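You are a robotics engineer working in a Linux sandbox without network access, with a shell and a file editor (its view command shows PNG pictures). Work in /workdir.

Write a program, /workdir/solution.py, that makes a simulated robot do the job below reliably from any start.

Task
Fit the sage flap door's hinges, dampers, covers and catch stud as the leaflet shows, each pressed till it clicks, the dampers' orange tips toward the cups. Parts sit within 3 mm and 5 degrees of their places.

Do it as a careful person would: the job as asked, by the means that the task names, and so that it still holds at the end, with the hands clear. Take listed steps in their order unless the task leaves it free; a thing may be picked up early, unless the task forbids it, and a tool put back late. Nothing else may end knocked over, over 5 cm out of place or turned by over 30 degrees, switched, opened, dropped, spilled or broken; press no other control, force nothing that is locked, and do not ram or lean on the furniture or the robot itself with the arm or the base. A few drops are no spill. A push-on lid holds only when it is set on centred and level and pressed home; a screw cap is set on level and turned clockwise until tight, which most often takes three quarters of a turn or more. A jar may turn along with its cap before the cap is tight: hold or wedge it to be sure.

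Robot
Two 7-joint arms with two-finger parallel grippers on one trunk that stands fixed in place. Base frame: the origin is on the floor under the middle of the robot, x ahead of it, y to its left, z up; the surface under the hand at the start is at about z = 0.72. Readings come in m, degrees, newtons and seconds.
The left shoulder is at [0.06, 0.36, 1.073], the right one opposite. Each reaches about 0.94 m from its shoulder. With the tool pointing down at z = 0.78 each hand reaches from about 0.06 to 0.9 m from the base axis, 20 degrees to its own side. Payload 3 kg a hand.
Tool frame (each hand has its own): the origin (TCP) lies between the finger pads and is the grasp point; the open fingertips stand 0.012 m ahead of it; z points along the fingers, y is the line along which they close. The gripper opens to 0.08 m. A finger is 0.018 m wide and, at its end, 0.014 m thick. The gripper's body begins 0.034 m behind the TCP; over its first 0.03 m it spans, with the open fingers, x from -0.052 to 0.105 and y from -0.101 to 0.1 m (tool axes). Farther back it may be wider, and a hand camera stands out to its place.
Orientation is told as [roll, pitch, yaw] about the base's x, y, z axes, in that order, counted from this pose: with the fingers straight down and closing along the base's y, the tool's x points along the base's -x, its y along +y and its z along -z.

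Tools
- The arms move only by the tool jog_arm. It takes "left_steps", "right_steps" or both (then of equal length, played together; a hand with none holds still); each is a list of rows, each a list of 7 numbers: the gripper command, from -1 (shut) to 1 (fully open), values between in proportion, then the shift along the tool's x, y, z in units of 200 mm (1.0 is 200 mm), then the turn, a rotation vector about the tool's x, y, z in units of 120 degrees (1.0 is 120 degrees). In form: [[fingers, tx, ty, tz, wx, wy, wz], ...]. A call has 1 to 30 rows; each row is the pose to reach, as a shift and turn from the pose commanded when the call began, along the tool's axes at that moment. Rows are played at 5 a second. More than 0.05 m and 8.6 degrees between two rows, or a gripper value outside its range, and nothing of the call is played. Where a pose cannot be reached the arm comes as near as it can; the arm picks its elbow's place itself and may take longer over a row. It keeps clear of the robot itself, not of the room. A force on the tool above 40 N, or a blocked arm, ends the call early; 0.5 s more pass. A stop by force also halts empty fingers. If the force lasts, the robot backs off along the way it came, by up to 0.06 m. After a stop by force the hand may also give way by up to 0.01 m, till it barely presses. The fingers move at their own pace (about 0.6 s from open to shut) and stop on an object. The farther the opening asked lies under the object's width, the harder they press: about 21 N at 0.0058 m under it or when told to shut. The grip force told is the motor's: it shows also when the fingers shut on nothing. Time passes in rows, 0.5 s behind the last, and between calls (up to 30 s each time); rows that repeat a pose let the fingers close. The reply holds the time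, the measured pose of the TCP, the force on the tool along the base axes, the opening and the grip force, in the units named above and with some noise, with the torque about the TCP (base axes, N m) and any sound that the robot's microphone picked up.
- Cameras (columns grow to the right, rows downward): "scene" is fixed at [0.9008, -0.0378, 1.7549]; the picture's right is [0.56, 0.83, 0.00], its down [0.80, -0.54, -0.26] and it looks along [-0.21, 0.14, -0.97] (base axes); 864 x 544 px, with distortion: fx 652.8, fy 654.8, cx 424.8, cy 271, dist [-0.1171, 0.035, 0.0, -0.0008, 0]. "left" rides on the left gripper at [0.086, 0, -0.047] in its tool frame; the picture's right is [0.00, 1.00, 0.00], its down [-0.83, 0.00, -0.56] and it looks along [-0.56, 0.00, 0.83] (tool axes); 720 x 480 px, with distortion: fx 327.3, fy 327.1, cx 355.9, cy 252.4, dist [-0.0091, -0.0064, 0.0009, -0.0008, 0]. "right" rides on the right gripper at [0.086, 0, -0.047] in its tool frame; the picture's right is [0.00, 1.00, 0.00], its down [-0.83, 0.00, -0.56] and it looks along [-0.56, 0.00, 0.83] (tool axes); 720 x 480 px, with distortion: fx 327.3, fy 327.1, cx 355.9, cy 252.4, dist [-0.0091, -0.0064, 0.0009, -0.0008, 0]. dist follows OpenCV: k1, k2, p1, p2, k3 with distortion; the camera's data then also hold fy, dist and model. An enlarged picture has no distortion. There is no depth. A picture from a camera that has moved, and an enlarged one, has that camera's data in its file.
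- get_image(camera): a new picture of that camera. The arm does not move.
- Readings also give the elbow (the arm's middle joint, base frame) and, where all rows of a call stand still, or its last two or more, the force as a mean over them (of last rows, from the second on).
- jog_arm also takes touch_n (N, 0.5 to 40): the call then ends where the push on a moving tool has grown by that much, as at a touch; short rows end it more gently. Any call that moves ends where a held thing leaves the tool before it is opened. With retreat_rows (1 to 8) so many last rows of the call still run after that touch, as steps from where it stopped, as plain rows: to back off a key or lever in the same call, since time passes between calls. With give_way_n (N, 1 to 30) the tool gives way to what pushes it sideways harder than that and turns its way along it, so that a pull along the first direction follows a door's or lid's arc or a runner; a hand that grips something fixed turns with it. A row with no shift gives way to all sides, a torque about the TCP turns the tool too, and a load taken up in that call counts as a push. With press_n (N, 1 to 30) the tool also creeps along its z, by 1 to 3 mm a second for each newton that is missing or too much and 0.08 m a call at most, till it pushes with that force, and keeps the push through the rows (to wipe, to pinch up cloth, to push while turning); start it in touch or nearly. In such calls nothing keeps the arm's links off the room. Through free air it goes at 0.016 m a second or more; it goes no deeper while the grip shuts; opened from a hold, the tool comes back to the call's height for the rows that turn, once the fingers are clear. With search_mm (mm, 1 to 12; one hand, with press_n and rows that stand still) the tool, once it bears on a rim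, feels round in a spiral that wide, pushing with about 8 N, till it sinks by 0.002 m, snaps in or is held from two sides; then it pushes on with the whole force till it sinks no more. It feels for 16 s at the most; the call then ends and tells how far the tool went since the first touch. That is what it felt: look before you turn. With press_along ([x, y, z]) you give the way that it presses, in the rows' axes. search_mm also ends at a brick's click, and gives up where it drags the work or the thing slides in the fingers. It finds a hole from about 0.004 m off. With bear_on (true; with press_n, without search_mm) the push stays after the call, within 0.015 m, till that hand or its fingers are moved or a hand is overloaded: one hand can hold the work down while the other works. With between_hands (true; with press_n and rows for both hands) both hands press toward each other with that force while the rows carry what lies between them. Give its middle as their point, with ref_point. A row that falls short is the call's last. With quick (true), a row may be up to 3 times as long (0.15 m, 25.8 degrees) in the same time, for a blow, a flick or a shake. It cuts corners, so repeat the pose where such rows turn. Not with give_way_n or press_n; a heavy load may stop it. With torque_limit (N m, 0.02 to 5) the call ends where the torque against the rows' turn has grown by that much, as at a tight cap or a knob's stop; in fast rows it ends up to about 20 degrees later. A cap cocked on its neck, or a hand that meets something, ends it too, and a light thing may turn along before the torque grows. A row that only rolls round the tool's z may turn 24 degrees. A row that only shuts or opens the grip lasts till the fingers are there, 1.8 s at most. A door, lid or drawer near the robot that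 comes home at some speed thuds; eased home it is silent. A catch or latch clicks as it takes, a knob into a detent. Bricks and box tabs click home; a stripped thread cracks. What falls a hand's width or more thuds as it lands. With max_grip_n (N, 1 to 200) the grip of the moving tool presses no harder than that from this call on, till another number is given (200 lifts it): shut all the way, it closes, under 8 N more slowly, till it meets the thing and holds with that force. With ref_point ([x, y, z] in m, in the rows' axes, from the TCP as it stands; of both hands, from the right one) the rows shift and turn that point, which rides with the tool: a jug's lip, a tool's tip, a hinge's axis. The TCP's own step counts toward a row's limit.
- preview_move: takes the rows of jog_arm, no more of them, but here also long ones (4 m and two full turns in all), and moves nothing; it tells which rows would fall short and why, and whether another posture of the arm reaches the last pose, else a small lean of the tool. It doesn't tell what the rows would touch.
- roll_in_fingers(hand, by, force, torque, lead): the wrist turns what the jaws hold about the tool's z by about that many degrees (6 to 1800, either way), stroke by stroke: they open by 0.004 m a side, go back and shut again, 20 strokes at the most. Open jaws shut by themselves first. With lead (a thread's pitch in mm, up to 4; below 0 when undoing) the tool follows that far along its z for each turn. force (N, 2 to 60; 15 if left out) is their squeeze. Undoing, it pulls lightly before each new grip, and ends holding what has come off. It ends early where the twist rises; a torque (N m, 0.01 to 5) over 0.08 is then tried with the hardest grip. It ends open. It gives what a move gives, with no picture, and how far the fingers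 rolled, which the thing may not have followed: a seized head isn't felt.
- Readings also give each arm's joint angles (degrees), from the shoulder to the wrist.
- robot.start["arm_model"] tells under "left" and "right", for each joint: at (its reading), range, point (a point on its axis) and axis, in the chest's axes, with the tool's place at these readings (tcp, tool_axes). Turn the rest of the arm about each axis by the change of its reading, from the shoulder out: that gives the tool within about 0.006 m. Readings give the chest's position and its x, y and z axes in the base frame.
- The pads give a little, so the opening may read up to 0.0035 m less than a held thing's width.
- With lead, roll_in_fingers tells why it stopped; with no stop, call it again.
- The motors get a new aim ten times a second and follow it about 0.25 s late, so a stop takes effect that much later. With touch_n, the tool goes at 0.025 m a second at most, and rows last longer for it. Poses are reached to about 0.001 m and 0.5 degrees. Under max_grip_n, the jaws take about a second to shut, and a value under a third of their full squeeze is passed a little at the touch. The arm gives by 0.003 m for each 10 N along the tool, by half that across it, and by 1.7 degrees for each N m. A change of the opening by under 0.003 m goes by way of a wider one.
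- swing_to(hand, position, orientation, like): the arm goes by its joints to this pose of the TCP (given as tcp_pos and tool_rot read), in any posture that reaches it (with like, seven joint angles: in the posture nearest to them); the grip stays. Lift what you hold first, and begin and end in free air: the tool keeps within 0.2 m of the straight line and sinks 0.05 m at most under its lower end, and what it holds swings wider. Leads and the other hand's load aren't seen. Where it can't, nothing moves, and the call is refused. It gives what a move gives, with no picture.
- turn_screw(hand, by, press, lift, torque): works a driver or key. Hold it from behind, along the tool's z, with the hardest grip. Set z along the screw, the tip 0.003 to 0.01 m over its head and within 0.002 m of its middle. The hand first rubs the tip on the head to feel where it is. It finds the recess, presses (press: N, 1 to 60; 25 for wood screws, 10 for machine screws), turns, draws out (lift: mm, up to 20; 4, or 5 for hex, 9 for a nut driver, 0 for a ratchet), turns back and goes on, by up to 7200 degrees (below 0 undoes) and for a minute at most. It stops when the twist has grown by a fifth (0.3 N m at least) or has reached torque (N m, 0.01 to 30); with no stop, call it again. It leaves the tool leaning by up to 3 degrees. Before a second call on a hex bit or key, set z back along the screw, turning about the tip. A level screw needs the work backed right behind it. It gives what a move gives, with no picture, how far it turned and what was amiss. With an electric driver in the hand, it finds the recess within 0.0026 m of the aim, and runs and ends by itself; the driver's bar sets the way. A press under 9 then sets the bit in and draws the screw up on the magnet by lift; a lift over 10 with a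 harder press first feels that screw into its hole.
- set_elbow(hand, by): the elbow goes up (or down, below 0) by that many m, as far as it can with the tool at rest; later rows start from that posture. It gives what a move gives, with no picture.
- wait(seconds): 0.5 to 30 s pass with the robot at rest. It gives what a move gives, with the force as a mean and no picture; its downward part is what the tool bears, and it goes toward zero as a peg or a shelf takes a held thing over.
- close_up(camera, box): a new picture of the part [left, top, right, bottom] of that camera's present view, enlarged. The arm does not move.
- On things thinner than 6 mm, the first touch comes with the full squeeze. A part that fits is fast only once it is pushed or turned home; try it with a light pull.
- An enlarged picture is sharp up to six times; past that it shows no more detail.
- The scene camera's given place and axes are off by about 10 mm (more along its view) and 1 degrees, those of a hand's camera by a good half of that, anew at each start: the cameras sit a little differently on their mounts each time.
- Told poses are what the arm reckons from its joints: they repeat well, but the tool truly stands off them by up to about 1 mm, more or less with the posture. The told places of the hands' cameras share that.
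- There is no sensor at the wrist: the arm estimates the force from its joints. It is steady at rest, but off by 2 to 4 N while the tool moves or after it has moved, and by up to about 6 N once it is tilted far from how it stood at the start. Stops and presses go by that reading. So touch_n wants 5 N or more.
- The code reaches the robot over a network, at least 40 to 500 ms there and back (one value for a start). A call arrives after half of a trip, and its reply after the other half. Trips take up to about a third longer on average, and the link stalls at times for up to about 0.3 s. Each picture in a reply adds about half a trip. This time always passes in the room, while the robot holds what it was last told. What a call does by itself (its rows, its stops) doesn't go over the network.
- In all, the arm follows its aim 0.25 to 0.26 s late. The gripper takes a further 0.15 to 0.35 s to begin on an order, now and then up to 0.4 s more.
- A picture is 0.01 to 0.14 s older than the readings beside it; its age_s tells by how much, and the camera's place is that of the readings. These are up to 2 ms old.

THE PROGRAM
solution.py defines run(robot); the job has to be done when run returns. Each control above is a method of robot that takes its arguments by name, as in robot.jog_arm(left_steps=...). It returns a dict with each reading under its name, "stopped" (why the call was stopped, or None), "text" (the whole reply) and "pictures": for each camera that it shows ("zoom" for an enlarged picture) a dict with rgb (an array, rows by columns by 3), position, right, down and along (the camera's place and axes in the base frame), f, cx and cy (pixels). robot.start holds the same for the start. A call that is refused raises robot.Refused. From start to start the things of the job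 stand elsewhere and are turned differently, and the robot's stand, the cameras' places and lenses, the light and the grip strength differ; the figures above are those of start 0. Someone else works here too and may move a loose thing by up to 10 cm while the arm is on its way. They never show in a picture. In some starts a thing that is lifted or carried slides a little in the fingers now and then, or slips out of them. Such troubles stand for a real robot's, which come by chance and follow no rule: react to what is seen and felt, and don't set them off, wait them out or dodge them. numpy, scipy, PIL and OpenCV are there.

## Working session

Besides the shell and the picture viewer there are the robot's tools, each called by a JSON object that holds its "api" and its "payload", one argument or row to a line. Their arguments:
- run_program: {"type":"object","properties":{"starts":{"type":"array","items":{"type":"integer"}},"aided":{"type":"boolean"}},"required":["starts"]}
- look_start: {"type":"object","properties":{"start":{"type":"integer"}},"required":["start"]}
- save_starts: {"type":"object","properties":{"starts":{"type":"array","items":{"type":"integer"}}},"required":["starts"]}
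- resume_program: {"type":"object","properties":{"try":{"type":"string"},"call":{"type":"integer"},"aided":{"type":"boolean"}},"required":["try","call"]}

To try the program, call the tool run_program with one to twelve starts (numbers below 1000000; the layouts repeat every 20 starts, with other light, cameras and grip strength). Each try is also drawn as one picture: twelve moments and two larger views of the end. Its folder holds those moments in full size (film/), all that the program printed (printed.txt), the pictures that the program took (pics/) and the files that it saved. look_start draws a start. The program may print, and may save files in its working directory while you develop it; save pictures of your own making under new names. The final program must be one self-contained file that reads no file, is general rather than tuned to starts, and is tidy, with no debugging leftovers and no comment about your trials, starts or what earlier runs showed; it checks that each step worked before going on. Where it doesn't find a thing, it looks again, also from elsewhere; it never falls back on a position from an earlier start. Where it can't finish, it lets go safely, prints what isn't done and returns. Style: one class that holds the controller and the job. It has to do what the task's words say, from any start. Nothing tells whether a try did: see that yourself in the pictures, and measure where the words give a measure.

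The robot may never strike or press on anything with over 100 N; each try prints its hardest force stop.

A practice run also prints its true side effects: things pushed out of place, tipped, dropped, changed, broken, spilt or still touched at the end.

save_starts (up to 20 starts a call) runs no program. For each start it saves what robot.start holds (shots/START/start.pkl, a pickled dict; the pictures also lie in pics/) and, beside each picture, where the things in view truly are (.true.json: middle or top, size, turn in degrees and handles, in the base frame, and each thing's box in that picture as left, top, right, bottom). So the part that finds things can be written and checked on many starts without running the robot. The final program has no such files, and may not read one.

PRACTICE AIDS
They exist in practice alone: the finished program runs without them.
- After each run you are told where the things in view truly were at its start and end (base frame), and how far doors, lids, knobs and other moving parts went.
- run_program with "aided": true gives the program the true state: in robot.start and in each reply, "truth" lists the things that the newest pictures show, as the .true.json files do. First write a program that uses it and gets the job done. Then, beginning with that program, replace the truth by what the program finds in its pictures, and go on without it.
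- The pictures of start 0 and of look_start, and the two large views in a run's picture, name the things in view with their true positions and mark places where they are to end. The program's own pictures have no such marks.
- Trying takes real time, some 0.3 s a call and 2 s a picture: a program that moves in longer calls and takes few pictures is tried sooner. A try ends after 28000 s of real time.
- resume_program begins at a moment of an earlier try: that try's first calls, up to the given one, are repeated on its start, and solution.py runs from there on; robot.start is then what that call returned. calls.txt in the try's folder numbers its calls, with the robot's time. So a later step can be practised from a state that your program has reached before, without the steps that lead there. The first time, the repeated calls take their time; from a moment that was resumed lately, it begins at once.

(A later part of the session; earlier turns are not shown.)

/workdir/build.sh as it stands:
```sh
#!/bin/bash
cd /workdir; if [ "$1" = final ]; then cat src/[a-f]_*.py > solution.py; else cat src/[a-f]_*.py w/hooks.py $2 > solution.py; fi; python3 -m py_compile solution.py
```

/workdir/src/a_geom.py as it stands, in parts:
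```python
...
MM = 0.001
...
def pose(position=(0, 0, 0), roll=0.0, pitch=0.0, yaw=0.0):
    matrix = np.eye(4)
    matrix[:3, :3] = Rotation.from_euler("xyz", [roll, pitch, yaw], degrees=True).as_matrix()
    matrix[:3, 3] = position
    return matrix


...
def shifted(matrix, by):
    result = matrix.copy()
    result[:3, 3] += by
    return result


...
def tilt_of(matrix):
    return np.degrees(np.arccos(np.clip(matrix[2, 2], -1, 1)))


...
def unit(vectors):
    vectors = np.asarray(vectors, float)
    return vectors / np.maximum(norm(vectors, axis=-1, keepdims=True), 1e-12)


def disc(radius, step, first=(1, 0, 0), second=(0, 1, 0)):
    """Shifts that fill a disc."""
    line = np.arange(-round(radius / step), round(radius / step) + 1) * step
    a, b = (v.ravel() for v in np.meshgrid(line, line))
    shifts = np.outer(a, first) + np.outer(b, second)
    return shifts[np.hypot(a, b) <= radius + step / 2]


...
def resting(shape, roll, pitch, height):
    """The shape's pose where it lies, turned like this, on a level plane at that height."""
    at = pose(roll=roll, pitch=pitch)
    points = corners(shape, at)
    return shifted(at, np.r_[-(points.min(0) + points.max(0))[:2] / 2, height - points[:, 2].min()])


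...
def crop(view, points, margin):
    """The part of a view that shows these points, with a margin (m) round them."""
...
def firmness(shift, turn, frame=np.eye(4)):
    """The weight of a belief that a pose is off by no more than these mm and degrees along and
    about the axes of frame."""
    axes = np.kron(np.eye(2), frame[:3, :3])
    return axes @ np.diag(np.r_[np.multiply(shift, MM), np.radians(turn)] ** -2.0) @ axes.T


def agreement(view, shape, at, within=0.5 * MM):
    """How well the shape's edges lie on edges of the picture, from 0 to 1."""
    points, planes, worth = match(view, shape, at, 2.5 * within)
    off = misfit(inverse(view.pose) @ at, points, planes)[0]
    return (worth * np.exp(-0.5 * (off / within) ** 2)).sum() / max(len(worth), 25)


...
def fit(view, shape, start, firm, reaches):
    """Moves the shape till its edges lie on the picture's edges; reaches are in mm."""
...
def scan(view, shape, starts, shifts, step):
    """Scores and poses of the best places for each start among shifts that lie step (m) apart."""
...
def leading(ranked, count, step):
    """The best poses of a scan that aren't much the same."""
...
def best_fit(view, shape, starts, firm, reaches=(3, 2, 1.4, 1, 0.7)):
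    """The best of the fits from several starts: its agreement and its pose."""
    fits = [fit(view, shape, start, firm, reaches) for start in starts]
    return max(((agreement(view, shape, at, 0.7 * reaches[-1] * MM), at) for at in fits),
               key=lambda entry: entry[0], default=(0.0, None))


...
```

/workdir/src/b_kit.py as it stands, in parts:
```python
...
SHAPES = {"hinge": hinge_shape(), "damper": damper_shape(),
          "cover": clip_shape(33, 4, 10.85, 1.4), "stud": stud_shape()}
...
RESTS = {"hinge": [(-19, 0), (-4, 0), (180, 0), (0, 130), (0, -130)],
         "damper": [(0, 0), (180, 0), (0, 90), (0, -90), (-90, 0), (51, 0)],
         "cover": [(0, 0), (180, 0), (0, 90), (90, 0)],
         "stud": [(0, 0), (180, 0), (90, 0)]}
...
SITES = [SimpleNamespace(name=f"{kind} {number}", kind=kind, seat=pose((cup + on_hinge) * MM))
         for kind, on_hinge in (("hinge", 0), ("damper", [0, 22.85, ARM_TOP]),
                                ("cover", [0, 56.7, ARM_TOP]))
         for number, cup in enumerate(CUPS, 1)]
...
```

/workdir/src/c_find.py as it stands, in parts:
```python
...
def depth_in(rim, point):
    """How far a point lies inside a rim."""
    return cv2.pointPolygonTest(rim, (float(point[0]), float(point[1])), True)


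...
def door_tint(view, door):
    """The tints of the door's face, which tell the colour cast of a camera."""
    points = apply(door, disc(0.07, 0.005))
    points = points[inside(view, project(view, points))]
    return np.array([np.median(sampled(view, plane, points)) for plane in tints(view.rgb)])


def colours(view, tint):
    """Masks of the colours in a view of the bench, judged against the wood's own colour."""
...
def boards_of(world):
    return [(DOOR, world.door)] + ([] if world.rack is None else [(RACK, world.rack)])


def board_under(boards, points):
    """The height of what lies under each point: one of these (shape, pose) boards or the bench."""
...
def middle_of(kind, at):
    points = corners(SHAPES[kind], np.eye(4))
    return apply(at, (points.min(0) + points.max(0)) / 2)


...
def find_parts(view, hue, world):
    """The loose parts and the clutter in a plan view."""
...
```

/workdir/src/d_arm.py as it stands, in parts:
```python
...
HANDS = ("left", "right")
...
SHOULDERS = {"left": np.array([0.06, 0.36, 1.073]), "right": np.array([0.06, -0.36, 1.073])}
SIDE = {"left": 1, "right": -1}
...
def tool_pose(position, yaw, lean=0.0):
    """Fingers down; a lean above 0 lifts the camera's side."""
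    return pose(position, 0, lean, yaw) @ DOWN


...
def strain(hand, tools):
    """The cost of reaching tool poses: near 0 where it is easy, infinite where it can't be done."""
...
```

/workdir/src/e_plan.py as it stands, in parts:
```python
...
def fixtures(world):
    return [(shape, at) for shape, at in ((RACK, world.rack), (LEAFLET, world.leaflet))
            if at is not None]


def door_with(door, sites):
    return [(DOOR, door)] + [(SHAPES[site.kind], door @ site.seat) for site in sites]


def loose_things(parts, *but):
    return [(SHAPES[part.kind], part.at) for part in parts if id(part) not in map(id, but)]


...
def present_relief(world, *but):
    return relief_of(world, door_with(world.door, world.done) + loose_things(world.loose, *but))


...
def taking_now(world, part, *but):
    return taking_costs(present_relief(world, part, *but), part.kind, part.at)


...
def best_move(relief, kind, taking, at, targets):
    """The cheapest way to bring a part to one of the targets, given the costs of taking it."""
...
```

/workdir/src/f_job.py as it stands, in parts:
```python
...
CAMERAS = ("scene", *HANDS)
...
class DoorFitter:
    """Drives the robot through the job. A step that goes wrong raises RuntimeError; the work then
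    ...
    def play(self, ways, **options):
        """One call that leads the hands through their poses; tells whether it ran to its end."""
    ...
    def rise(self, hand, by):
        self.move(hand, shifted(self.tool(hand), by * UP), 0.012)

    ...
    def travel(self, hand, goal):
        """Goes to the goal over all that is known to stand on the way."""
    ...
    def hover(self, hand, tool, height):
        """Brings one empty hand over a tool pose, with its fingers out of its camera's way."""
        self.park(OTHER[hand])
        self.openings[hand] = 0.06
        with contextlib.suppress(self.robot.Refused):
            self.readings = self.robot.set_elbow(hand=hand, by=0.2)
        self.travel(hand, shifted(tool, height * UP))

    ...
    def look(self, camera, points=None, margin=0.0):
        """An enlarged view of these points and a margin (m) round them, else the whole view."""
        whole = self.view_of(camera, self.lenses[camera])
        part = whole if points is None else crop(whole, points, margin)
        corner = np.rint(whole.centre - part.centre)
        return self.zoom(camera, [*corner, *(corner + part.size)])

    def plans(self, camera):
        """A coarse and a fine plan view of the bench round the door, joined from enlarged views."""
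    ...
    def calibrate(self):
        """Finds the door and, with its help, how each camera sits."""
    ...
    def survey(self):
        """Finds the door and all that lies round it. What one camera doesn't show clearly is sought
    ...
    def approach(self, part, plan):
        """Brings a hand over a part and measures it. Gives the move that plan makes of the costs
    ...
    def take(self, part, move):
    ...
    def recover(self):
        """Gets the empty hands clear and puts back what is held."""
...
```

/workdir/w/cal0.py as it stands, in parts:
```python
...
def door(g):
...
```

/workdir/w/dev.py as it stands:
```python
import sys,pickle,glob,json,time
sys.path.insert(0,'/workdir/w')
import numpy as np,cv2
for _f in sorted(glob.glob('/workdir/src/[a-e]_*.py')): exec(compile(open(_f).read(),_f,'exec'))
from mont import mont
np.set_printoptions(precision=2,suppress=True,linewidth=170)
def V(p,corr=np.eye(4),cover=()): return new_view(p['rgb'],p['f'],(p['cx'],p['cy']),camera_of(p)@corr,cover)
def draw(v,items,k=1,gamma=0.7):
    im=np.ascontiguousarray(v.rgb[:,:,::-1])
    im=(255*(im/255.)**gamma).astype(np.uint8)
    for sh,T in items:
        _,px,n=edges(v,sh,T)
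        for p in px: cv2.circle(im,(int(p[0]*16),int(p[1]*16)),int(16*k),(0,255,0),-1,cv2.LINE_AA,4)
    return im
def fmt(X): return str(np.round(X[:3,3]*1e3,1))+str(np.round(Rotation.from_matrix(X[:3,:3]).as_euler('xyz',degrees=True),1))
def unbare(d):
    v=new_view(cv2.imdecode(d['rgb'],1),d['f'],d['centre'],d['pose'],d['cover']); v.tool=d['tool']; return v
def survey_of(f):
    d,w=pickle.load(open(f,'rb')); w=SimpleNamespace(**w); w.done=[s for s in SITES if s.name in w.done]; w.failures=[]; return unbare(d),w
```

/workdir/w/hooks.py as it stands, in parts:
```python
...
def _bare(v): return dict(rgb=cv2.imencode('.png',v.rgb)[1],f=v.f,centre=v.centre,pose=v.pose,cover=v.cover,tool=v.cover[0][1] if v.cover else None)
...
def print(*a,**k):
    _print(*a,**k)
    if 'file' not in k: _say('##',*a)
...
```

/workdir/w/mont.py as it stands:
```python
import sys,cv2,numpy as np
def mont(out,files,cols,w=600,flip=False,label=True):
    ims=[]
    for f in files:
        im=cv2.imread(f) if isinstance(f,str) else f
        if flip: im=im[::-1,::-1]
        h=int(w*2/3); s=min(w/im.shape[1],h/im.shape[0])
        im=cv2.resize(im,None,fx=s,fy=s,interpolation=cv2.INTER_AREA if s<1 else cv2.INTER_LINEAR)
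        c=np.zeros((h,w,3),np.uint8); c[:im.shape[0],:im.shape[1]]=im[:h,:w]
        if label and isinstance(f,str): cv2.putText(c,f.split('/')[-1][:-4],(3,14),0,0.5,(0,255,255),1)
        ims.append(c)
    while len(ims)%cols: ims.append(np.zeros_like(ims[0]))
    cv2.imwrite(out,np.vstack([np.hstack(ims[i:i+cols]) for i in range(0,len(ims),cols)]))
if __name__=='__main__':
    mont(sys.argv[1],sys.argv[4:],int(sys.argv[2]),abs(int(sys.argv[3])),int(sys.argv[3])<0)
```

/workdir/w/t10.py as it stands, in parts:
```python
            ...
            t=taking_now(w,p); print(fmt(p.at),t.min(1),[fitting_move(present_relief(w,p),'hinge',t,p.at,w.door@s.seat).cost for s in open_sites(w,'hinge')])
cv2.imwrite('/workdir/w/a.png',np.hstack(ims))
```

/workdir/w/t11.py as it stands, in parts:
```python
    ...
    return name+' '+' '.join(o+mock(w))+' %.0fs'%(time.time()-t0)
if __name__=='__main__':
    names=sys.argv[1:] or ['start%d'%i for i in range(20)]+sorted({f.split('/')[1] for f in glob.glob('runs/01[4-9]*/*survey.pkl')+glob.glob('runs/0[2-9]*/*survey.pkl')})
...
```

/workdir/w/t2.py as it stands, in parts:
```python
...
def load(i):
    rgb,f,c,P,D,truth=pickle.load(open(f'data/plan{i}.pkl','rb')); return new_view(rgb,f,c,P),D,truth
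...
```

```bash
cd /workdir && cat > w/x3.py <<'E'
def drop_parts(f,robot,kinds,rng):
    w=f.world
    for kind in kinds:
        try:
            ps=[p for p in w.loose if p.kind==kind and not hasattr(p,'junk')]
            if not ps: continue
            p=min(ps,key=lambda p:taking_now(w,p).min()); lift=lambda tk: best_move(present_relief(w,p),p.kind,tk,p.at,[p.at])
            m=f.approach(p,lift); f.take(p,m); h=m.hand
            for k in range(50):
                site=[s for s in SITES if s.kind==kind][rng.integers(1 if kind=='stud' else 2)]
                a=rng.uniform(0.15,1); spot=(1-a)*p.at[:3,3]+a*(w.door@site.seat)[:3,3]; spot[2]=rng.uniform(0.79,0.82)
                o=spot-SHOULDERS[h]; T=tool_pose(spot,np.degrees(np.arctan2(o[1],o[0]))-SIDE[h]*rng.uniform(-40,120))@pose(roll=rng.uniform(-10,10),pitch=rng.uniform(-20,20))
                if depth_in(w.bench,spot)>0.08 and strain(h,T)<1.5 and all(norm((q.at[:3,3]-spot)[:2])>0.05 for q in w.loose): break
            f.travel(h,T); f.load=None; f.openings[h]=0.05
            d=unit(np.r_[(w.door[:3,3]-spot)[:2],0])*rng.uniform(0,0.08)
            f.play({h:[shifted(T,d*k/4) for k in range(1,5)]}); f.rise(h,0.04)
            w.loose.append(SimpleNamespace(kind=kind,at=pose([*(spot+d*.8)[:2],0.755]),junk=1,set_aside=True,mark=1))
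        except RuntimeError as e: print('prep',e); f.recover(); f.survey()
    w.failures.clear()
def run(robot):
    t=time.time(); f=DoorFitter(robot); f.troubles=(RuntimeError,robot.Refused); w=f.world
    try:
        f.calibrate(); f.survey()
        rng=np.random.default_rng(int(abs(robot.start['left_tcp_pos'][0])*1e4+abs(robot.start['right_tcp_pos'][1])*1e4))
        drop_parts(f,robot,['hinge','hinge','damper','cover','damper','cover','stud'],rng)
        out=dict(plans={},close=[])
        for cam in CAMERAS:
            out['plans'][cam]=_bare(f.plans(cam)[1])
            if cam=='scene': out['truth']=robot.get_image(camera='scene')['truth']
        things=out['truth']['things'] if isinstance(out['truth'],dict) else out['truth']
        for x in things:
            kind=[k for k in SHAPES if k in x['name']]
            if kind and x['centre'][2]>0.7:
                c=np.array(x['centre']); h=HANDS[int(c[1]<0)]; o=c-SHOULDERS[h]; print(kind[0],x['centre'],x['yaw'],x['tilt'])
                for turn in (rng.uniform(-40,30),rng.uniform(60,130)):
                    try: f.hover(h,tool_pose(c+[0,0,0.01],np.degrees(np.arctan2(o[1],o[0]))-SIDE[h]*turn),0.05)
                    except RuntimeError: continue
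                    out['close'].append((x,_bare(f.look(h,c+disc(0.06 if kind[0]=='hinge' else 0.025,0.01),0.02))))
        out['world']={**vars(w),'slide':None,'loose':[]}
        pickle.dump(out,open('dropped.pkl','wb'))
    except Exception: print(traceback.format_exc()[-900:])
    print('sim %.0fs real %.0fs cpu %.0fs'%(f.readings['time_s'],time.time()-t,time.process_time()))
E
./build.sh dev w/x3.py
```

```text
(no output)
```

{"api": "run_program", "payload": {
  "starts": [121,124,129,131,134,137],
  "aided": true
}}

```text
start 121: the program ran to its end; ended at 651 s after 288 calls; force stops 0; side effects: none; picture: runs/023_start121/film.png
truly, at the start (base frame, m): sage flap door middle [0.51, -0.116, 0.731], turned -91.0 degrees; press-in hinge middle [0.411, 0.155, 0.746], turned -90.0 degrees; soft-close damper middle [0.293, -0.156, 0.731], turned -7.0 degrees; arm cover middle [0.331, -0.318, 0.727], turned -61.0 degrees; press-in hinge middle [0.541, 0.155, 0.746], turned -90.0 degrees; soft-close damper middle [0.306, 0.033, 0.731], turned 85.0 degrees; arm cover middle [0.373, 0.07, 0.729], turned 32.0 degrees; catch stud middle [0.25, 0.064, 0.73], turned 59.0 degrees; surge cartridge middle [0.535, -0.495, 0.732], turned -90.0 degrees; yellow socket breaker middle [0.664, -0.505, 0.761], turned -90.0 degrees; black leakage switch middle [0.775, -0.44, 0.761], turned -90.0 degrees; flap door leaflet middle [0.785, -0.034, 0.794], turned -88.0 degrees; green light breaker middle [0.664, -0.555, 0.761], turned -90.0 degrees; surge protector base middle [0.775, -0.5, 0.749], turned -90.0 degrees
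truly, at the end (base frame, m): sage flap door middle [0.51, -0.116, 0.731], turned -91.0 degrees; press-in hinge middle [0.446, 0.088, 0.737], turned 82.0 degrees; soft-close damper middle [0.373, -0.15, 0.733], turned -16.0 degrees; arm cover middle [0.338, -0.219, 0.727], turned -123.0 degrees; press-in hinge middle [0.541, 0.155, 0.746], turned -90.0 degrees; arm cover middle [0.564, -0.199, 0.748], turned -66.0 degrees; catch stud middle [0.335, 0.002, 0.729], turned 152.0 degrees; blue neutral bar middle [0.523, -0.68, 0.731], turned -90.0 degrees; green earth bar middle [0.523, -0.58, 0.731], turned -90.0 degrees; flap door leaflet middle [0.785, -0.034, 0.794], turned -88.0 degrees
prep the hinge slipped out of the fingers
hinge [0.446, 0.088, 0.737] 82.0 28
damper [0.373, -0.15, 0.733] -16.0 95
cover [0.338, -0.219, 0.727] -123.0 180
hinge [0.541, 0.155, 0.746] -90.0 0
damper [0.399, -0.049, 0.734] 97.0 90
cover [0.564, -0.199, 0.748] -66.0 0
stud [0.335, 0.002, 0.729] 152.0 90
sim 650s real 512s cpu 53s

start 124: the program ran to its end; ended at 658 s after 285 calls; force stops 0; side effects: none; picture: runs/023_start124/film.png
truly, at the start (base frame, m): sage flap door middle [0.621, 0.02, 0.731], turned -42.0 degrees; press-in hinge middle [0.313, 0.065, 0.738], turned 4.0 degrees; soft-close damper middle [0.457, -0.031, 0.731], turned 175.0 degrees; arm cover middle [0.419, -0.071, 0.727], turned -116.0 degrees; press-in hinge middle [0.45, 0.244, 0.746], turned -45.0 degrees; soft-close damper middle [0.541, -0.124, 0.731], turned 6.0 degrees; arm cover middle [0.585, -0.208, 0.727], turned -2.0 degrees; catch stud middle [0.473, -0.092, 0.73], turned 7.0 degrees; flap door leaflet middle [0.815, 0.252, 0.794], turned -48.0 degrees
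truly, at the end (base frame, m): sage flap door middle [0.621, 0.02, 0.731], turned -42.0 degrees; press-in hinge middle [0.689, 0.021, 0.754], turned 32.0 degrees; soft-close damper middle [0.459, -0.052, 0.732], turned 18.0 degrees; press-in hinge middle [0.561, 0.106, 0.754], turned 158.0 degrees; soft-close damper middle [0.541, -0.124, 0.731], turned 6.0 degrees; arm cover middle [0.63, -0.181, 0.729], turned -15.0 degrees; catch stud middle [0.597, -0.016, 0.751], turned -95.0 degrees; flap door leaflet middle [0.815, 0.252, 0.794], turned -48.0 degrees; surge cartridge middle [0.905, -0.219, 0.732], turned -45.0 degrees; yellow socket breaker middle [1.003, -0.135, 0.761], turned -45.0 degrees; black leakage switch middle [1.036, -0.011, 0.761], turned -45.0 degrees
prep the cover isn't where it was seen
prep the damper slipped out of the fingers
hinge [0.689, 0.021, 0.754] 32.0 19
damper [0.459, -0.052, 0.732] 18.0 90
cover [0.419, -0.071, 0.727] -116.0 0
hinge [0.561, 0.106, 0.754] 158.0 19
damper [0.541, -0.124, 0.731] 6.0 0
cover [0.63, -0.181, 0.729] -15.0 177
stud [0.597, -0.016, 0.751] -95.0 180
sim 657s real 534s cpu 89s

start 129: the program ran to its end; ended at 488 s after 284 calls; force stops 0; side effects: none; picture: runs/023_start129/film.png
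truly, at the start (base frame, m): sage flap door middle [0.536, -0.164, 0.731], turned -100.0 degrees; press-in hinge middle [0.461, 0.105, 0.746], turned -90.0 degrees; soft-close damper middle [0.352, 0.042, 0.731], turned 162.0 degrees; arm cover middle [0.352, -0.422, 0.727], turned 72.0 degrees; press-in hinge middle [0.572, 0.131, 0.738], turned -172.0 degrees; soft-close damper middle [0.341, -0.128, 0.731], turned -104.0 degrees; arm cover middle [0.356, -0.063, 0.727], turned -140.0 degrees; catch stud middle [0.374, -0.199, 0.73], turned -104.0 degrees; surge cartridge middle [0.585, -0.545, 0.732], turned -90.0 degrees; yellow socket breaker middle [0.714, -0.555, 0.761], turned -90.0 degrees; green earth bar middle [0.573, -0.63, 0.731], turned -90.0 degrees; green light breaker middle [0.714, -0.605, 0.761], turned -90.0 degrees; black leakage switch middle [0.825, -0.49, 0.761], turned -90.0 degrees
truly, at the end (base frame, m): sage flap door middle [0.536, -0.164, 0.731], turned -100.0 degrees; press-in hinge middle [0.45, 0.016, 0.739], turned 172.0 degrees; soft-close damper middle [0.573, -0.08, 0.76], turned -45.0 degrees; arm cover middle [0.723, -0.139, 0.732], turned -41.0 degrees; press-in hinge middle [0.624, 0.037, 0.738], turned -122.0 degrees; soft-close damper middle [0.496, -0.197, 0.752], turned -96.0 degrees; arm cover middle [0.52, -0.116, 0.748], turned 69.0 degrees; catch stud middle [0.431, -0.149, 0.729], turned 65.0 degrees; surge cartridge middle [0.585, -0.545, 0.732], turned -90.0 degrees; flap door leaflet middle [0.885, -0.191, 0.794], turned -97.0 degrees
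hinge [0.45, 0.016, 0.739] 172.0 23
damper [0.573, -0.08, 0.76] -45.0 90
cover [0.723, -0.139, 0.732] -41.0 25
hinge [0.624, 0.037, 0.738] -122.0 42
damper [0.496, -0.197, 0.752] -96.0 180
cover [0.52, -0.116, 0.748] 69.0 180
stud [0.431, -0.149, 0.729] 65.0 90
sim 488s real 437s cpu 37s

start 131: the program ran to its end; ended at 559 s after 275 calls; force stops 0; side effects: none; picture: runs/023_start131/film.png
truly, at the start (base frame, m): sage flap door middle [0.764, -0.04, 0.731], turned -44.0 degrees; press-in hinge middle [0.499, 0.082, 0.746], turned -45.0 degrees; soft-close damper middle [0.507, -0.061, 0.731], turned -16.0 degrees; arm cover middle [0.625, -0.098, 0.729], turned 163.0 degrees; press-in hinge middle [0.591, 0.174, 0.746], turned -45.0 degrees; soft-close damper middle [0.541, -0.131, 0.731], turned 160.0 degrees; arm cover middle [0.723, -0.217, 0.727], turned 70.0 degrees; catch stud middle [0.398, 0.022, 0.73], turned 87.0 degrees; flap door leaflet middle [0.944, 0.2, 0.794], turned -49.0 degrees
truly, at the end (base frame, m): sage flap door middle [0.764, -0.04, 0.731], turned -44.0 degrees; press-in hinge middle [0.602, 0.001, 0.748], turned 112.0 degrees; soft-close damper middle [0.58, -0.13, 0.731], turned 13.0 degrees; arm cover middle [0.726, 0.015, 0.748], turned 168.0 degrees; press-in hinge middle [0.707, 0.152, 0.74], turned 79.0 degrees; soft-close damper middle [0.791, -0.036, 0.752], turned 173.0 degrees; arm cover middle [0.814, -0.139, 0.748], turned 71.0 degrees; catch stud middle [0.616, -0.1, 0.729], turned 118.0 degrees; flap door leaflet middle [0.944, 0.2, 0.794], turned -49.0 degrees
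hinge [0.602, 0.001, 0.748] 112.0 35
damper [0.58, -0.13, 0.731] 13.0 180
cover [0.726, 0.015, 0.748] 168.0 0
hinge [0.707, 0.152, 0.74] 79.0 135
damper [0.791, -0.036, 0.752] 173.0 180
cover [0.814, -0.139, 0.748] 71.0 0
stud [0.616, -0.1, 0.729] 118.0 90
sim 559s real 468s cpu 37s

start 134: the program ran to its end; ended at 455 s after 271 calls; force stops 0; side effects: none; picture: runs/023_start134/film.png
truly, at the start (base frame, m): sage flap door middle [0.616, 0.04, 0.731], turned -44.0 degrees; press-in hinge middle [0.358, 0.153, 0.746], turned -45.0 degrees; soft-close damper middle [0.367, 0.251, 0.731], turned 136.0 degrees; arm cover middle [0.56, -0.17, 0.727], turned -162.0 degrees; press-in hinge middle [0.45, 0.244, 0.746], turned -45.0 degrees; soft-close damper middle [0.616, -0.202, 0.731], turned 89.0 degrees; arm cover middle [0.496, -0.036, 0.729], turned -37.0 degrees; catch stud middle [0.534, -0.112, 0.73], turned 131.0 degrees; surge cartridge middle [0.905, -0.219, 0.732], turned -45.0 degrees; green earth bar middle [0.957, -0.288, 0.731], turned -45.0 degrees; yellow socket breaker middle [1.003, -0.135, 0.761], turned -45.0 degrees; flap door leaflet middle [0.801, 0.236, 0.794], turned -46.0 degrees; green light breaker middle [1.039, -0.17, 0.761], turned -45.0 degrees; busbar comb middle [1.02, -0.274, 0.735], turned -45.0 degrees
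truly, at the end (base frame, m): sage flap door middle [0.616, 0.04, 0.731], turned -44.0 degrees; press-in hinge middle [0.466, 0.124, 0.741], turned -125.0 degrees; soft-close damper middle [0.471, 0.17, 0.74], turned -5.0 degrees; arm cover middle [0.609, 0.101, 0.748], turned -112.0 degrees; press-in hinge middle [0.49, 0.163, 0.757], turned -178.0 degrees; soft-close damper middle [0.745, 0.004, 0.743], turned 69.0 degrees; arm cover middle [0.647, 0.014, 0.748], turned -44.0 degrees; catch stud middle [0.533, -0.09, 0.728], turned 117.0 degrees; surge cartridge middle [0.905, -0.219, 0.732], turned -45.0 degrees; flap door leaflet middle [0.801, 0.236, 0.794], turned -46.0 degrees
hinge [0.466, 0.124, 0.741] -125.0 2
damper [0.471, 0.17, 0.74] -5.0 126
cover [0.609, 0.101, 0.748] -112.0 0
hinge [0.49, 0.163, 0.757] -178.0 15
damper [0.745, 0.004, 0.743] 69.0 90
cover [0.647, 0.014, 0.748] -44.0 0
stud [0.533, -0.09, 0.728] 117.0 57
sim 455s real 390s cpu 33s

start 137: the program ran to its end; ended at 600 s after 298 calls; force stops 0; side effects: none; picture: runs/023_start137/film.png
truly, at the start (base frame, m): sage flap door middle [0.498, -0.154, 0.731], turned 90.0 degrees; press-in hinge middle [0.411, 0.155, 0.746], turned -90.0 degrees; soft-close damper middle [0.299, 0.031, 0.731], turned -98.0 degrees; arm cover middle [0.362, 0.075, 0.727], turned 172.0 degrees; press-in hinge middle [0.268, 0.12, 0.733], turned 170.0 degrees; soft-close damper middle [0.358, -0.079, 0.731], turned 3.0 degrees; arm cover middle [0.274, -0.11, 0.727], turned 14.0 degrees; catch stud middle [0.313, 0.21, 0.73], turned 140.0 degrees; surge cartridge middle [0.535, -0.495, 0.732], turned -90.0 degrees; yellow socket breaker middle [0.664, -0.505, 0.761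], turned -90.0 degrees; green light breaker middle [0.664, -0.555, 0.761], turned -90.0 degrees; green earth bar middle [0.523, -0.58, 0.731], turned -90.0 degrees; black leakage switch middle [0.775, -0.44, 0.761], turned -90.0 degrees; purple hob breaker middle [0.664, -0.605, 0.761], turned -90.0 degrees; busbar comb middle [0.578, -0.615, 0.735], turned -90.0 degrees; surge protector base middle [0.775, -0.5, 0.749], turned -90.0 degrees
truly, at the end (base frame, m): sage flap door middle [0.498, -0.154, 0.731], turned 90.0 degrees; press-in hinge middle [0.412, 0.149, 0.751], turned -107.0 degrees; soft-close damper middle [0.392, -0.034, 0.733], turned -175.0 degrees; arm cover middle [0.364, 0.085, 0.727], turned 93.0 degrees; press-in hinge middle [0.268, 0.121, 0.733], turned 169.0 degrees; soft-close damper middle [0.28, -0.071, 0.732], turned -107.0 degrees; arm cover middle [0.26, -0.248, 0.727], turned -171.0 degrees; catch stud middle [0.409, 0.083, 0.731], turned -42.0 degrees; surge cartridge middle [0.535, -0.495, 0.732], turned -90.0 degrees; green earth bar middle [0.523, -0.58, 0.731], turned -90.0 degrees
prep the hinge slipped out of the fingers
prep the hinge slipped out of the fingers
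prep the damper slipped out of the fingers
hinge [0.412, 0.149, 0.751] -107.0 12
damper [0.392, -0.034, 0.733] -175.0 180
cover [0.364, 0.085, 0.727] 93.0 180
hinge [0.268, 0.121, 0.733] 169.0 19
damper [0.28, -0.071, 0.732] -107.0 90
cover [0.26, -0.248, 0.727] -171.0 180
stud [0.409, 0.083, 0.731] -42.0 90
sim 599s real 488s cpu 94s
```

```bash
cd /workdir && cat > w/dd.py <<'E'
from dev import *
def dropped(run):
    d=pickle.load(open(f'/workdir/runs/{run}/dropped.pkl','rb')); w=SimpleNamespace(**d['world']); w.failures=[]; w.refuted=[]; w.done=[]
    t=d['truth']['things'] if isinstance(d['truth'],dict) else d['truth']
    for x in t: x['kind']=([k for k in SHAPES if k in x['name']]+[None])[0]
    for x,_ in d['close']: x['kind']=[k for k in SHAPES if k in x['name']][0]
    return w,[x for x in t if x['kind']],d
RUNS=sorted(f.split('/')[-2] for f in glob.glob('/workdir/runs/*/dropped.pkl'))
def tile(im,W,H,txt=''):
    s=min(W/im.shape[1],H/im.shape[0]); im=cv2.resize(im,None,fx=s,fy=s,interpolation=cv2.INTER_AREA); im=np.pad(im,((0,H-im.shape[0]),(0,W-im.shape[1]),(0,0)))
    cv2.putText(im,txt,(3,14),0,0.45,(0,0,255),1,cv2.LINE_AA); return im
def sheet(ims,k):
    ims=ims+[0*ims[0]]*(-len(ims)%k); cv2.imwrite('/workdir/w/a.png',np.vstack([np.hstack(ims[i:i+k]) for i in range(0,len(ims),k)]))
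if __name__=='__main__':
    ims=[]
    for r in RUNS:
        w,t,d=dropped(r)
        for x,b in d['close'][::2]: ims.append(tile(draw(unbare(b),[]),230,190,'%s %s %d'%(r[-3:],x['kind'],x['tilt'])))
    sheet(ims,7)
E
cd w; python3 dd.py
```

```text
(no output)
```

View /workdir/w/a.png

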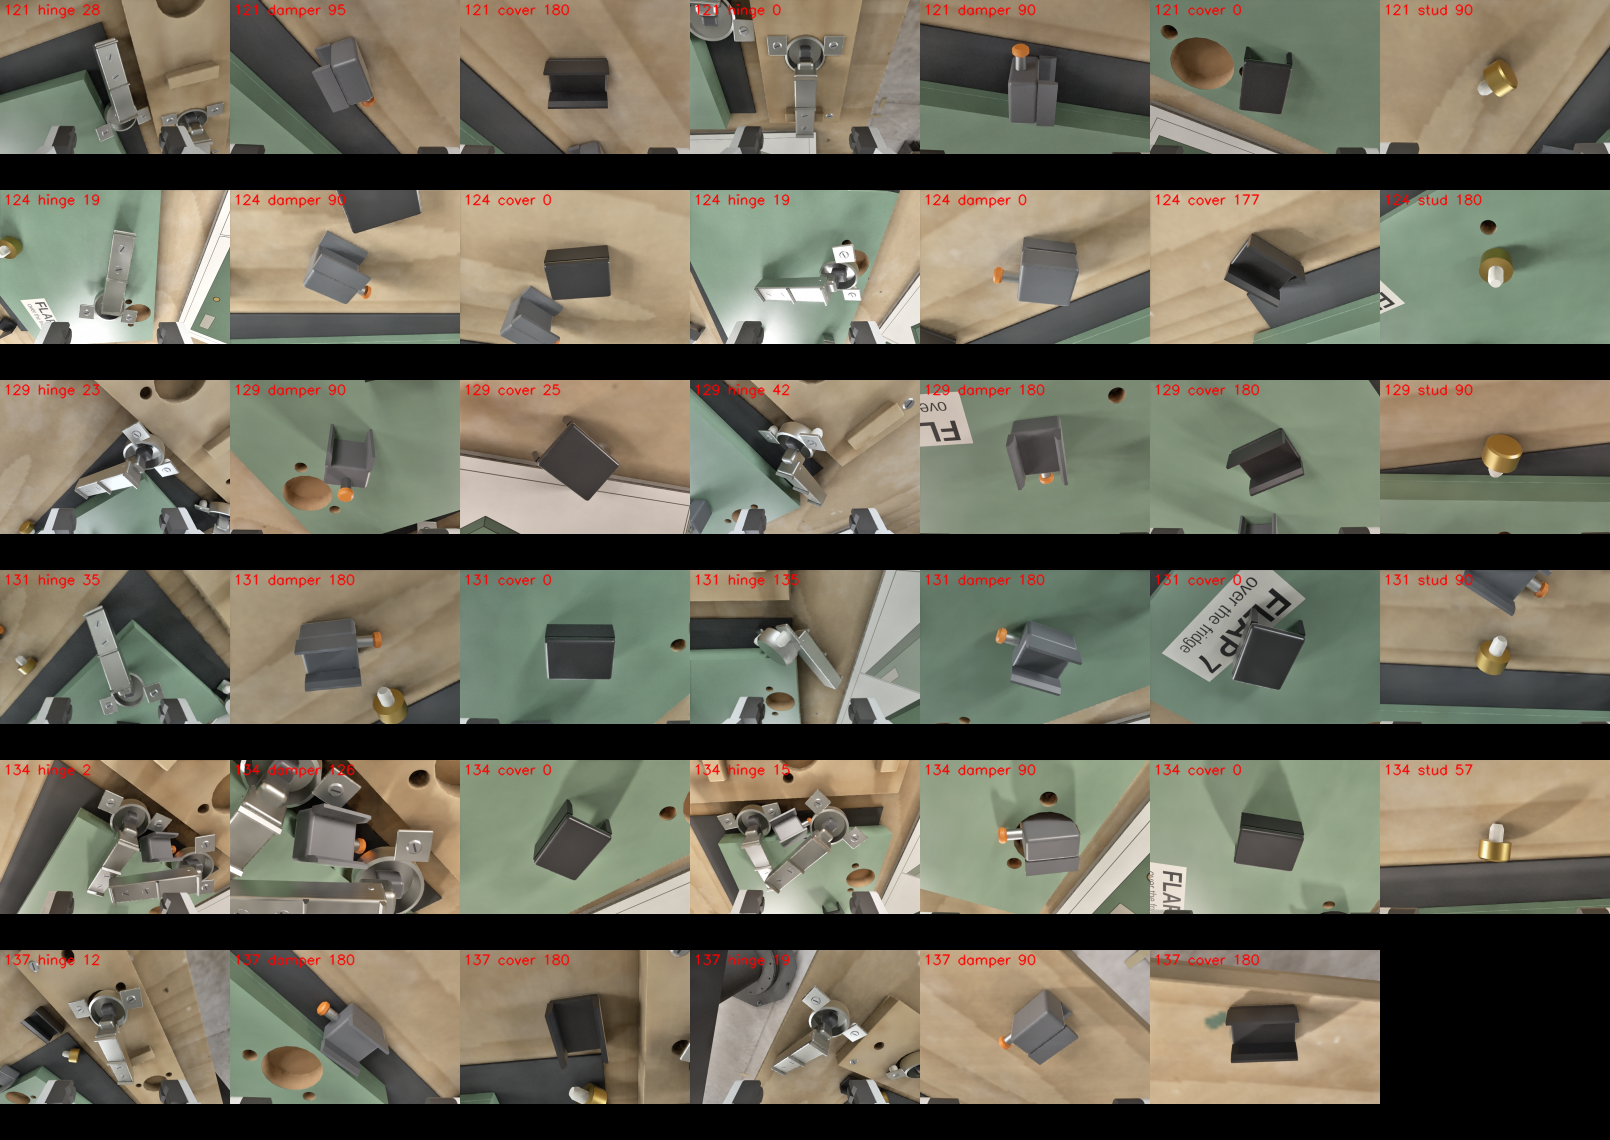

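```bash
cd /workdir && cat > w/t12.py <<'E'
# survey on dropped parts
from dd import *
from multiprocessing import Pool
cv2.setNumThreads(1)
def judge(x,parts):
    e=[(norm(middle_of(p.kind,p.at)[:2]-x['centre'][:2]),p) for p in parts if p.kind==x['kind']]
    if not e or min(e,key=lambda e:e[0])[0]>0.02: return '%s%d:MISS'%(x['kind'][0],x['tilt'])
    d,p=min(e,key=lambda e:e[0]); bad=d>.006 or abs(tilt_of(p.at)-x['tilt'])>10
    return '%s%d:%s%d'%(x['kind'][0],x['tilt'],'~' if bad else '',100*p.mark)
def one(a):
    r,cam=a; t0=time.process_time(); w,t,d=dropped(r); v=unbare(d['plans'][cam])
    parts,cl=find_parts(v,colours(v,door_tint(v,w.door)),w)
    false=['%s%d'%(p.kind[0],100*p.mark) for p in parts if min(norm(middle_of(p.kind,p.at)[:2]-x['centre'][:2]) for x in t if x['kind']==p.kind)>0.02]
    pts=np.array([x['centre'] for x in t]); c=crop(v,pts,0.07)
    cv2.imwrite(f'/workdir/w/dv_{r}_{cam}.jpg',draw(c,loose_things(parts),0.6))
    return '%s %-5s '%(r[-3:],cam)+' '.join('%-9s'%judge(x,parts) for x in t)+' false '+' '.join(false)+' %.0fs'%(time.process_time()-t0)
if __name__=='__main__':
    cams=sys.argv[1].split(',')
    for o in Pool(2).imap(one,[(r,c) for r in RUNS for c in cams if len(sys.argv)<3 or r[-3:] in sys.argv[2:]]): print(o,flush=True)
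E
cd w; export OMP_NUM_THREADS=1 OPENBLAS_NUM_THREADS=1; timeout 570 python3 t12.py scene,left
```

```text
121 scene h28:23    d95:31    c180:~67  h0:45     d90:42    c0:57     s90:31    false  24s
121 left  h28:~39   d95:MISS  c180:~66  h0:53     d90:35    c0:59     s90:37    false  24s
124 scene h19:57    d90:37    c0:49     h19:56    d0:46     c177:~51  s180:53   false  26s
124 left  h19:56    d90:~32   c0:65     h19:57    d0:49     c177:~22  s180:46   false  14s
129 scene h23:60    d90:33    c25:~39   h42:MISS  d180:~41  c180:~67  s90:32    false  39s
129 left  h23:51    d90:39    c25:~49   h42:MISS  d180:37   c180:~59  s90:39    false  36s
131 scene h35:~45   d180:~50  c0:57     h135:MISS d180:~53  c0:47     s90:28    false h23 18s
131 left  h35:~31   d180:~47  c0:57     h135:39   d180:~32  c0:54     s90:30    false  29s
134 scene h2:55     d126:~29  c0:59     h15:~34   d90:~34   c0:58     s57:~63   false  15s
134 left  h2:42     d126:MISS c0:63     h15:30    d90:34    c0:66     s57:~54   false  21s
137 scene h12:39    d180:~52  c180:~57  h19:57    d90:~32   c180:~73  s90:40    false  16s
137 left  h12:39    d180:~31  c180:~52  h19:33    d90:MISS  c180:~30  s90:43    false  25s
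```

```bash
cd /workdir && sed -n '/^def corners/,/^def resting/p' src/a_geom.py; cat > w/t13.py <<'E'
# close look at dropped parts
from dd import *
from multiprocessing import Pool
cv2.setNumThreads(1)
def leans(kind):
    if kind=='stud': return [(r,0) for r in (0,30,57,90,120,150,180)]
    return RESTS[kind]+[(r,p) for p in range(-75,76,25) for r in np.linspace(0,360,round(14*np.cos(np.radians(p))),endpoint=False)]
def seek(view,world,kind,middle):
    shape=SHAPES[kind]; step=(3 if kind=='hinge' else 2)*MM
    heights=sorted(set(board_under(boards_of(world),middle+disc(0.04 if kind=='hinge' else 0.015,0.005))))
    heights={heights[0],heights[-1]}
    starts=[pose([*middle[:2],h],yaw=y)@resting(shape,*l,0) for h in heights for l in leans(kind) for y in range(0,360,15)]
    ranked=scan(view,shape,starts,disc(8*step,step),step)
    fits=[fit(view,shape,s,firmness((6,6,8),(10,10,10)),(5,3.5,2.5,1.8,1.3)) for s in leading(ranked,30,step)]
    fits=sorted(fits,key=lambda at:-agreement(view,shape,at,MM))[:4]
    return best_fit(view,shape,fits,firmness((6,6,8),(10,10,10)),(2,1.4,1,0.7))
def one(a):
    r,i=a; t0=time.process_time(); w,t,d=dropped(r); x,b=d['close'][i]; v=unbare(b); k=x['kind']
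    v.cover+=fixtures(w)+door_with(w.door,[])
    rng=np.random.default_rng(i); m,at=seek(v,w,k,np.array(x['centre'])+rng.uniform(-.005,.005,3))
    e=norm(middle_of(k,at)-x['centre'])*1e3; bad=e>3.5 or abs(tilt_of(at)-x['tilt'])>6
    return '%s %2d %-6s %3d: %.2f e %.1f tilt %3.0f %s %.0fs'%(r[-3:],i,k,x['tilt'],m,e,tilt_of(at),'BAD'*bad,time.process_time()-t0),tile(draw(v,[(SHAPES[k],at)],1.5),320,215,'%s %d %.2f'%(r[-3:],i,m)),bad
if __name__=='__main__':
    jobs=[(r,i) for r in RUNS for i in range(len(dropped(r)[2]['close'])) if i%2==int(sys.argv[1])]; ims=[]
    for o,im,bad in Pool(2).imap(one,jobs):
        print(o,flush=True)
        if bad: ims.append(im)
    if ims: sheet(ims,5)
E
cd w; export OMP_NUM_THREADS=1 OPENBLAS_NUM_THREADS=1; timeout 570 python3 t13.py 0
```

```text
def corners(shape, at):
    return apply(at, np.vstack(shape.corners))


def hides(shape, points, eye, owners=-1):
    """Which points lie behind one of the pieces, seen from eye; all in the shape's frame."""
    rays = unit(eye - points)
    hidden = np.zeros(len(points), bool)
    for piece, (normals, offsets) in enumerate(shape.solids):
        room = offsets - 0.15 * MM - points @ normals.T
        rate = rays @ normals.T
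        rate[np.abs(rate) < 1e-9] = 1e-9
        enter = np.where(rate < 0, room / rate, 0).max(1)
        leave = np.where(rate > 0, room / rate, np.inf).min(1)
        hidden |= (np.maximum(enter, 0) < leave) & (owners != piece)
    return hidden


def outline(shape, eye):
    """Points and tangents of the edge samples that show toward eye, in the shape's frame."""
    point, tangent, first, second = np.split(shape.samples[:, :12], 4, axis=1)
    fillet, crease, piece = shape.samples[:, 12:].T
    ray = unit(eye - point)
    a, b = (first * ray).sum(1), (second * ray).sum(1)
    rim = a * b <= 0
    bulge = np.where(rim[:, None], first * np.abs(b)[:, None] + second * np.abs(a)[:, None],
                     first + second)
    point = point + unit(bulge) * fillet[:, None]
    shown = np.flatnonzero(rim | ((a > 0) & (crease > 0)))
    shown = shown[~hides(shape, point[shown], eye, piece[shown])]
    return point[shown], tangent[shown]


def resting(shape, roll, pitch, height):multiprocessing.pool.RemoteTraceback: 
"""
Traceback (most recent call last):
  File "/workdir/w/t13.py", line 22, in one
    return '%s %2d %-6s %3d: %.2f e %.1f tilt %3.0f %s %.0fs'%(r[-3:],i,k,x['tilt'],m,e,tilt_of(at),'BAD'*bad,time.process_time()-t0),tile(draw(v,[(SHAPES[k],at)],1.5),320,215,'%s %d %.2f'%(r[-3:],i,m)),bad
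                                                                                                    ~~~~~^~~~
TypeError: can't multiply sequence by non-int of type 'numpy.bool'
"""

The above exception was the direct cause of the following exception:

Traceback (most recent call last):
  File "/workdir/w/t13.py", line 25, in <module>
    for o,im,bad in Pool(2).imap(one,jobs):
                    ~~~~~~~~~~~~^^^^^^^^^^
TypeError: can't multiply sequence by non-int of type 'numpy.bool'
```

```bash
cd /workdir; ls; ls src w runs | head -150; wc -l src/*; cat build.sh
```

```text
__pycache__
build.sh
data
old
pics
runs
shots
solution.py
src
start0
w
runs:
002_start0
003_start0
004_start0
005_start0
006_start0
007_start0
008_start0
009_start0
010_start0
010_start1
010_start10
010_start11
010_start2
010_start3
010_start4
010_start5
010_start6
010_start7
010_start8
010_start9
011_start12
011_start13
011_start14
011_start15
011_start16
011_start17
011_start18
011_start19
012_start1
013_start20
013_start21
013_start22
013_start23
013_start24
013_start25
013_start27
013_start28
013_start29
013_start30
013_start31
013_start32
014_start40
014_start42
014_start45
014_start47
014_start51
014_start56
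015_start42
016_start46
016_start48
016_start60
016_start62
016_start65
016_start76
017_start5
018_start1
018_start3
019_start81
019_start83
019_start84
019_start85
019_start87
019_start89
020_start107
020_start109
020_start110
020_start111
020_start112
020_start113
021_start107
022_start107
023_start121
023_start124
023_start129
023_start131
023_start134
023_start137

src:
a_geom.py
b_kit.py
c_find.py
d_arm.py
e_plan.py
f_job.py

w:
a.png
b.png
c.png
cal0.py
cal0_left.npy
cal0_right.npy
core0.py
dd.py
dev.py
dv_023_start121_left.jpg
dv_023_start121_scene.jpg
dv_023_start124_left.jpg
dv_023_start124_scene.jpg
dv_023_start129_left.jpg
dv_023_start129_scene.jpg
dv_023_start131_left.jpg
dv_023_start131_scene.jpg
dv_023_start134_left.jpg
dv_023_start134_scene.jpg
dv_023_start137_left.jpg
dv_023_start137_scene.jpg
ed.py
geo1.py
hooks.py
lg.sh
lib0.py
m0.png
m1.png
m2.png
m3.png
m4.png
mont.py
o1.txt
o2.txt
off.py
reach.py
show.py
sv_014_start40.jpg
sv_014_start42.jpg
sv_014_start45.jpg
sv_014_start47.jpg
sv_014_start51.jpg
sv_014_start56.jpg
sv_016_start46.jpg
sv_016_start48.jpg
sv_016_start60.jpg
sv_016_start62.jpg
sv_016_start65.jpg
sv_016_start76.jpg
sv_017_start5.jpg
sv_018_start1.jpg
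sv_018_start3.jpg
sv_019_start81.jpg
sv_019_start83.jpg
sv_019_start84.jpg
sv_019_start85.jpg
sv_019_start87.jpg
sv_019_start89.jpg
sv_start0.jpg
sv_start1.jpg
sv_start10.jpg
sv_start11.jpg
  507 src/a_geom.py
  119 src/b_kit.py
  305 src/c_find.py
  143 src/d_arm.py
  320 src/e_plan.py
  533 src/f_job.py
 1927 total
#!/bin/bash
cd /workdir; if [ "$1" = final ]; then cat src/[a-f]_*.py > solution.py; else cat src/[a-f]_*.py w/hooks.py $2 > solution.py; fi; python3 -m py_compile solution.py
```

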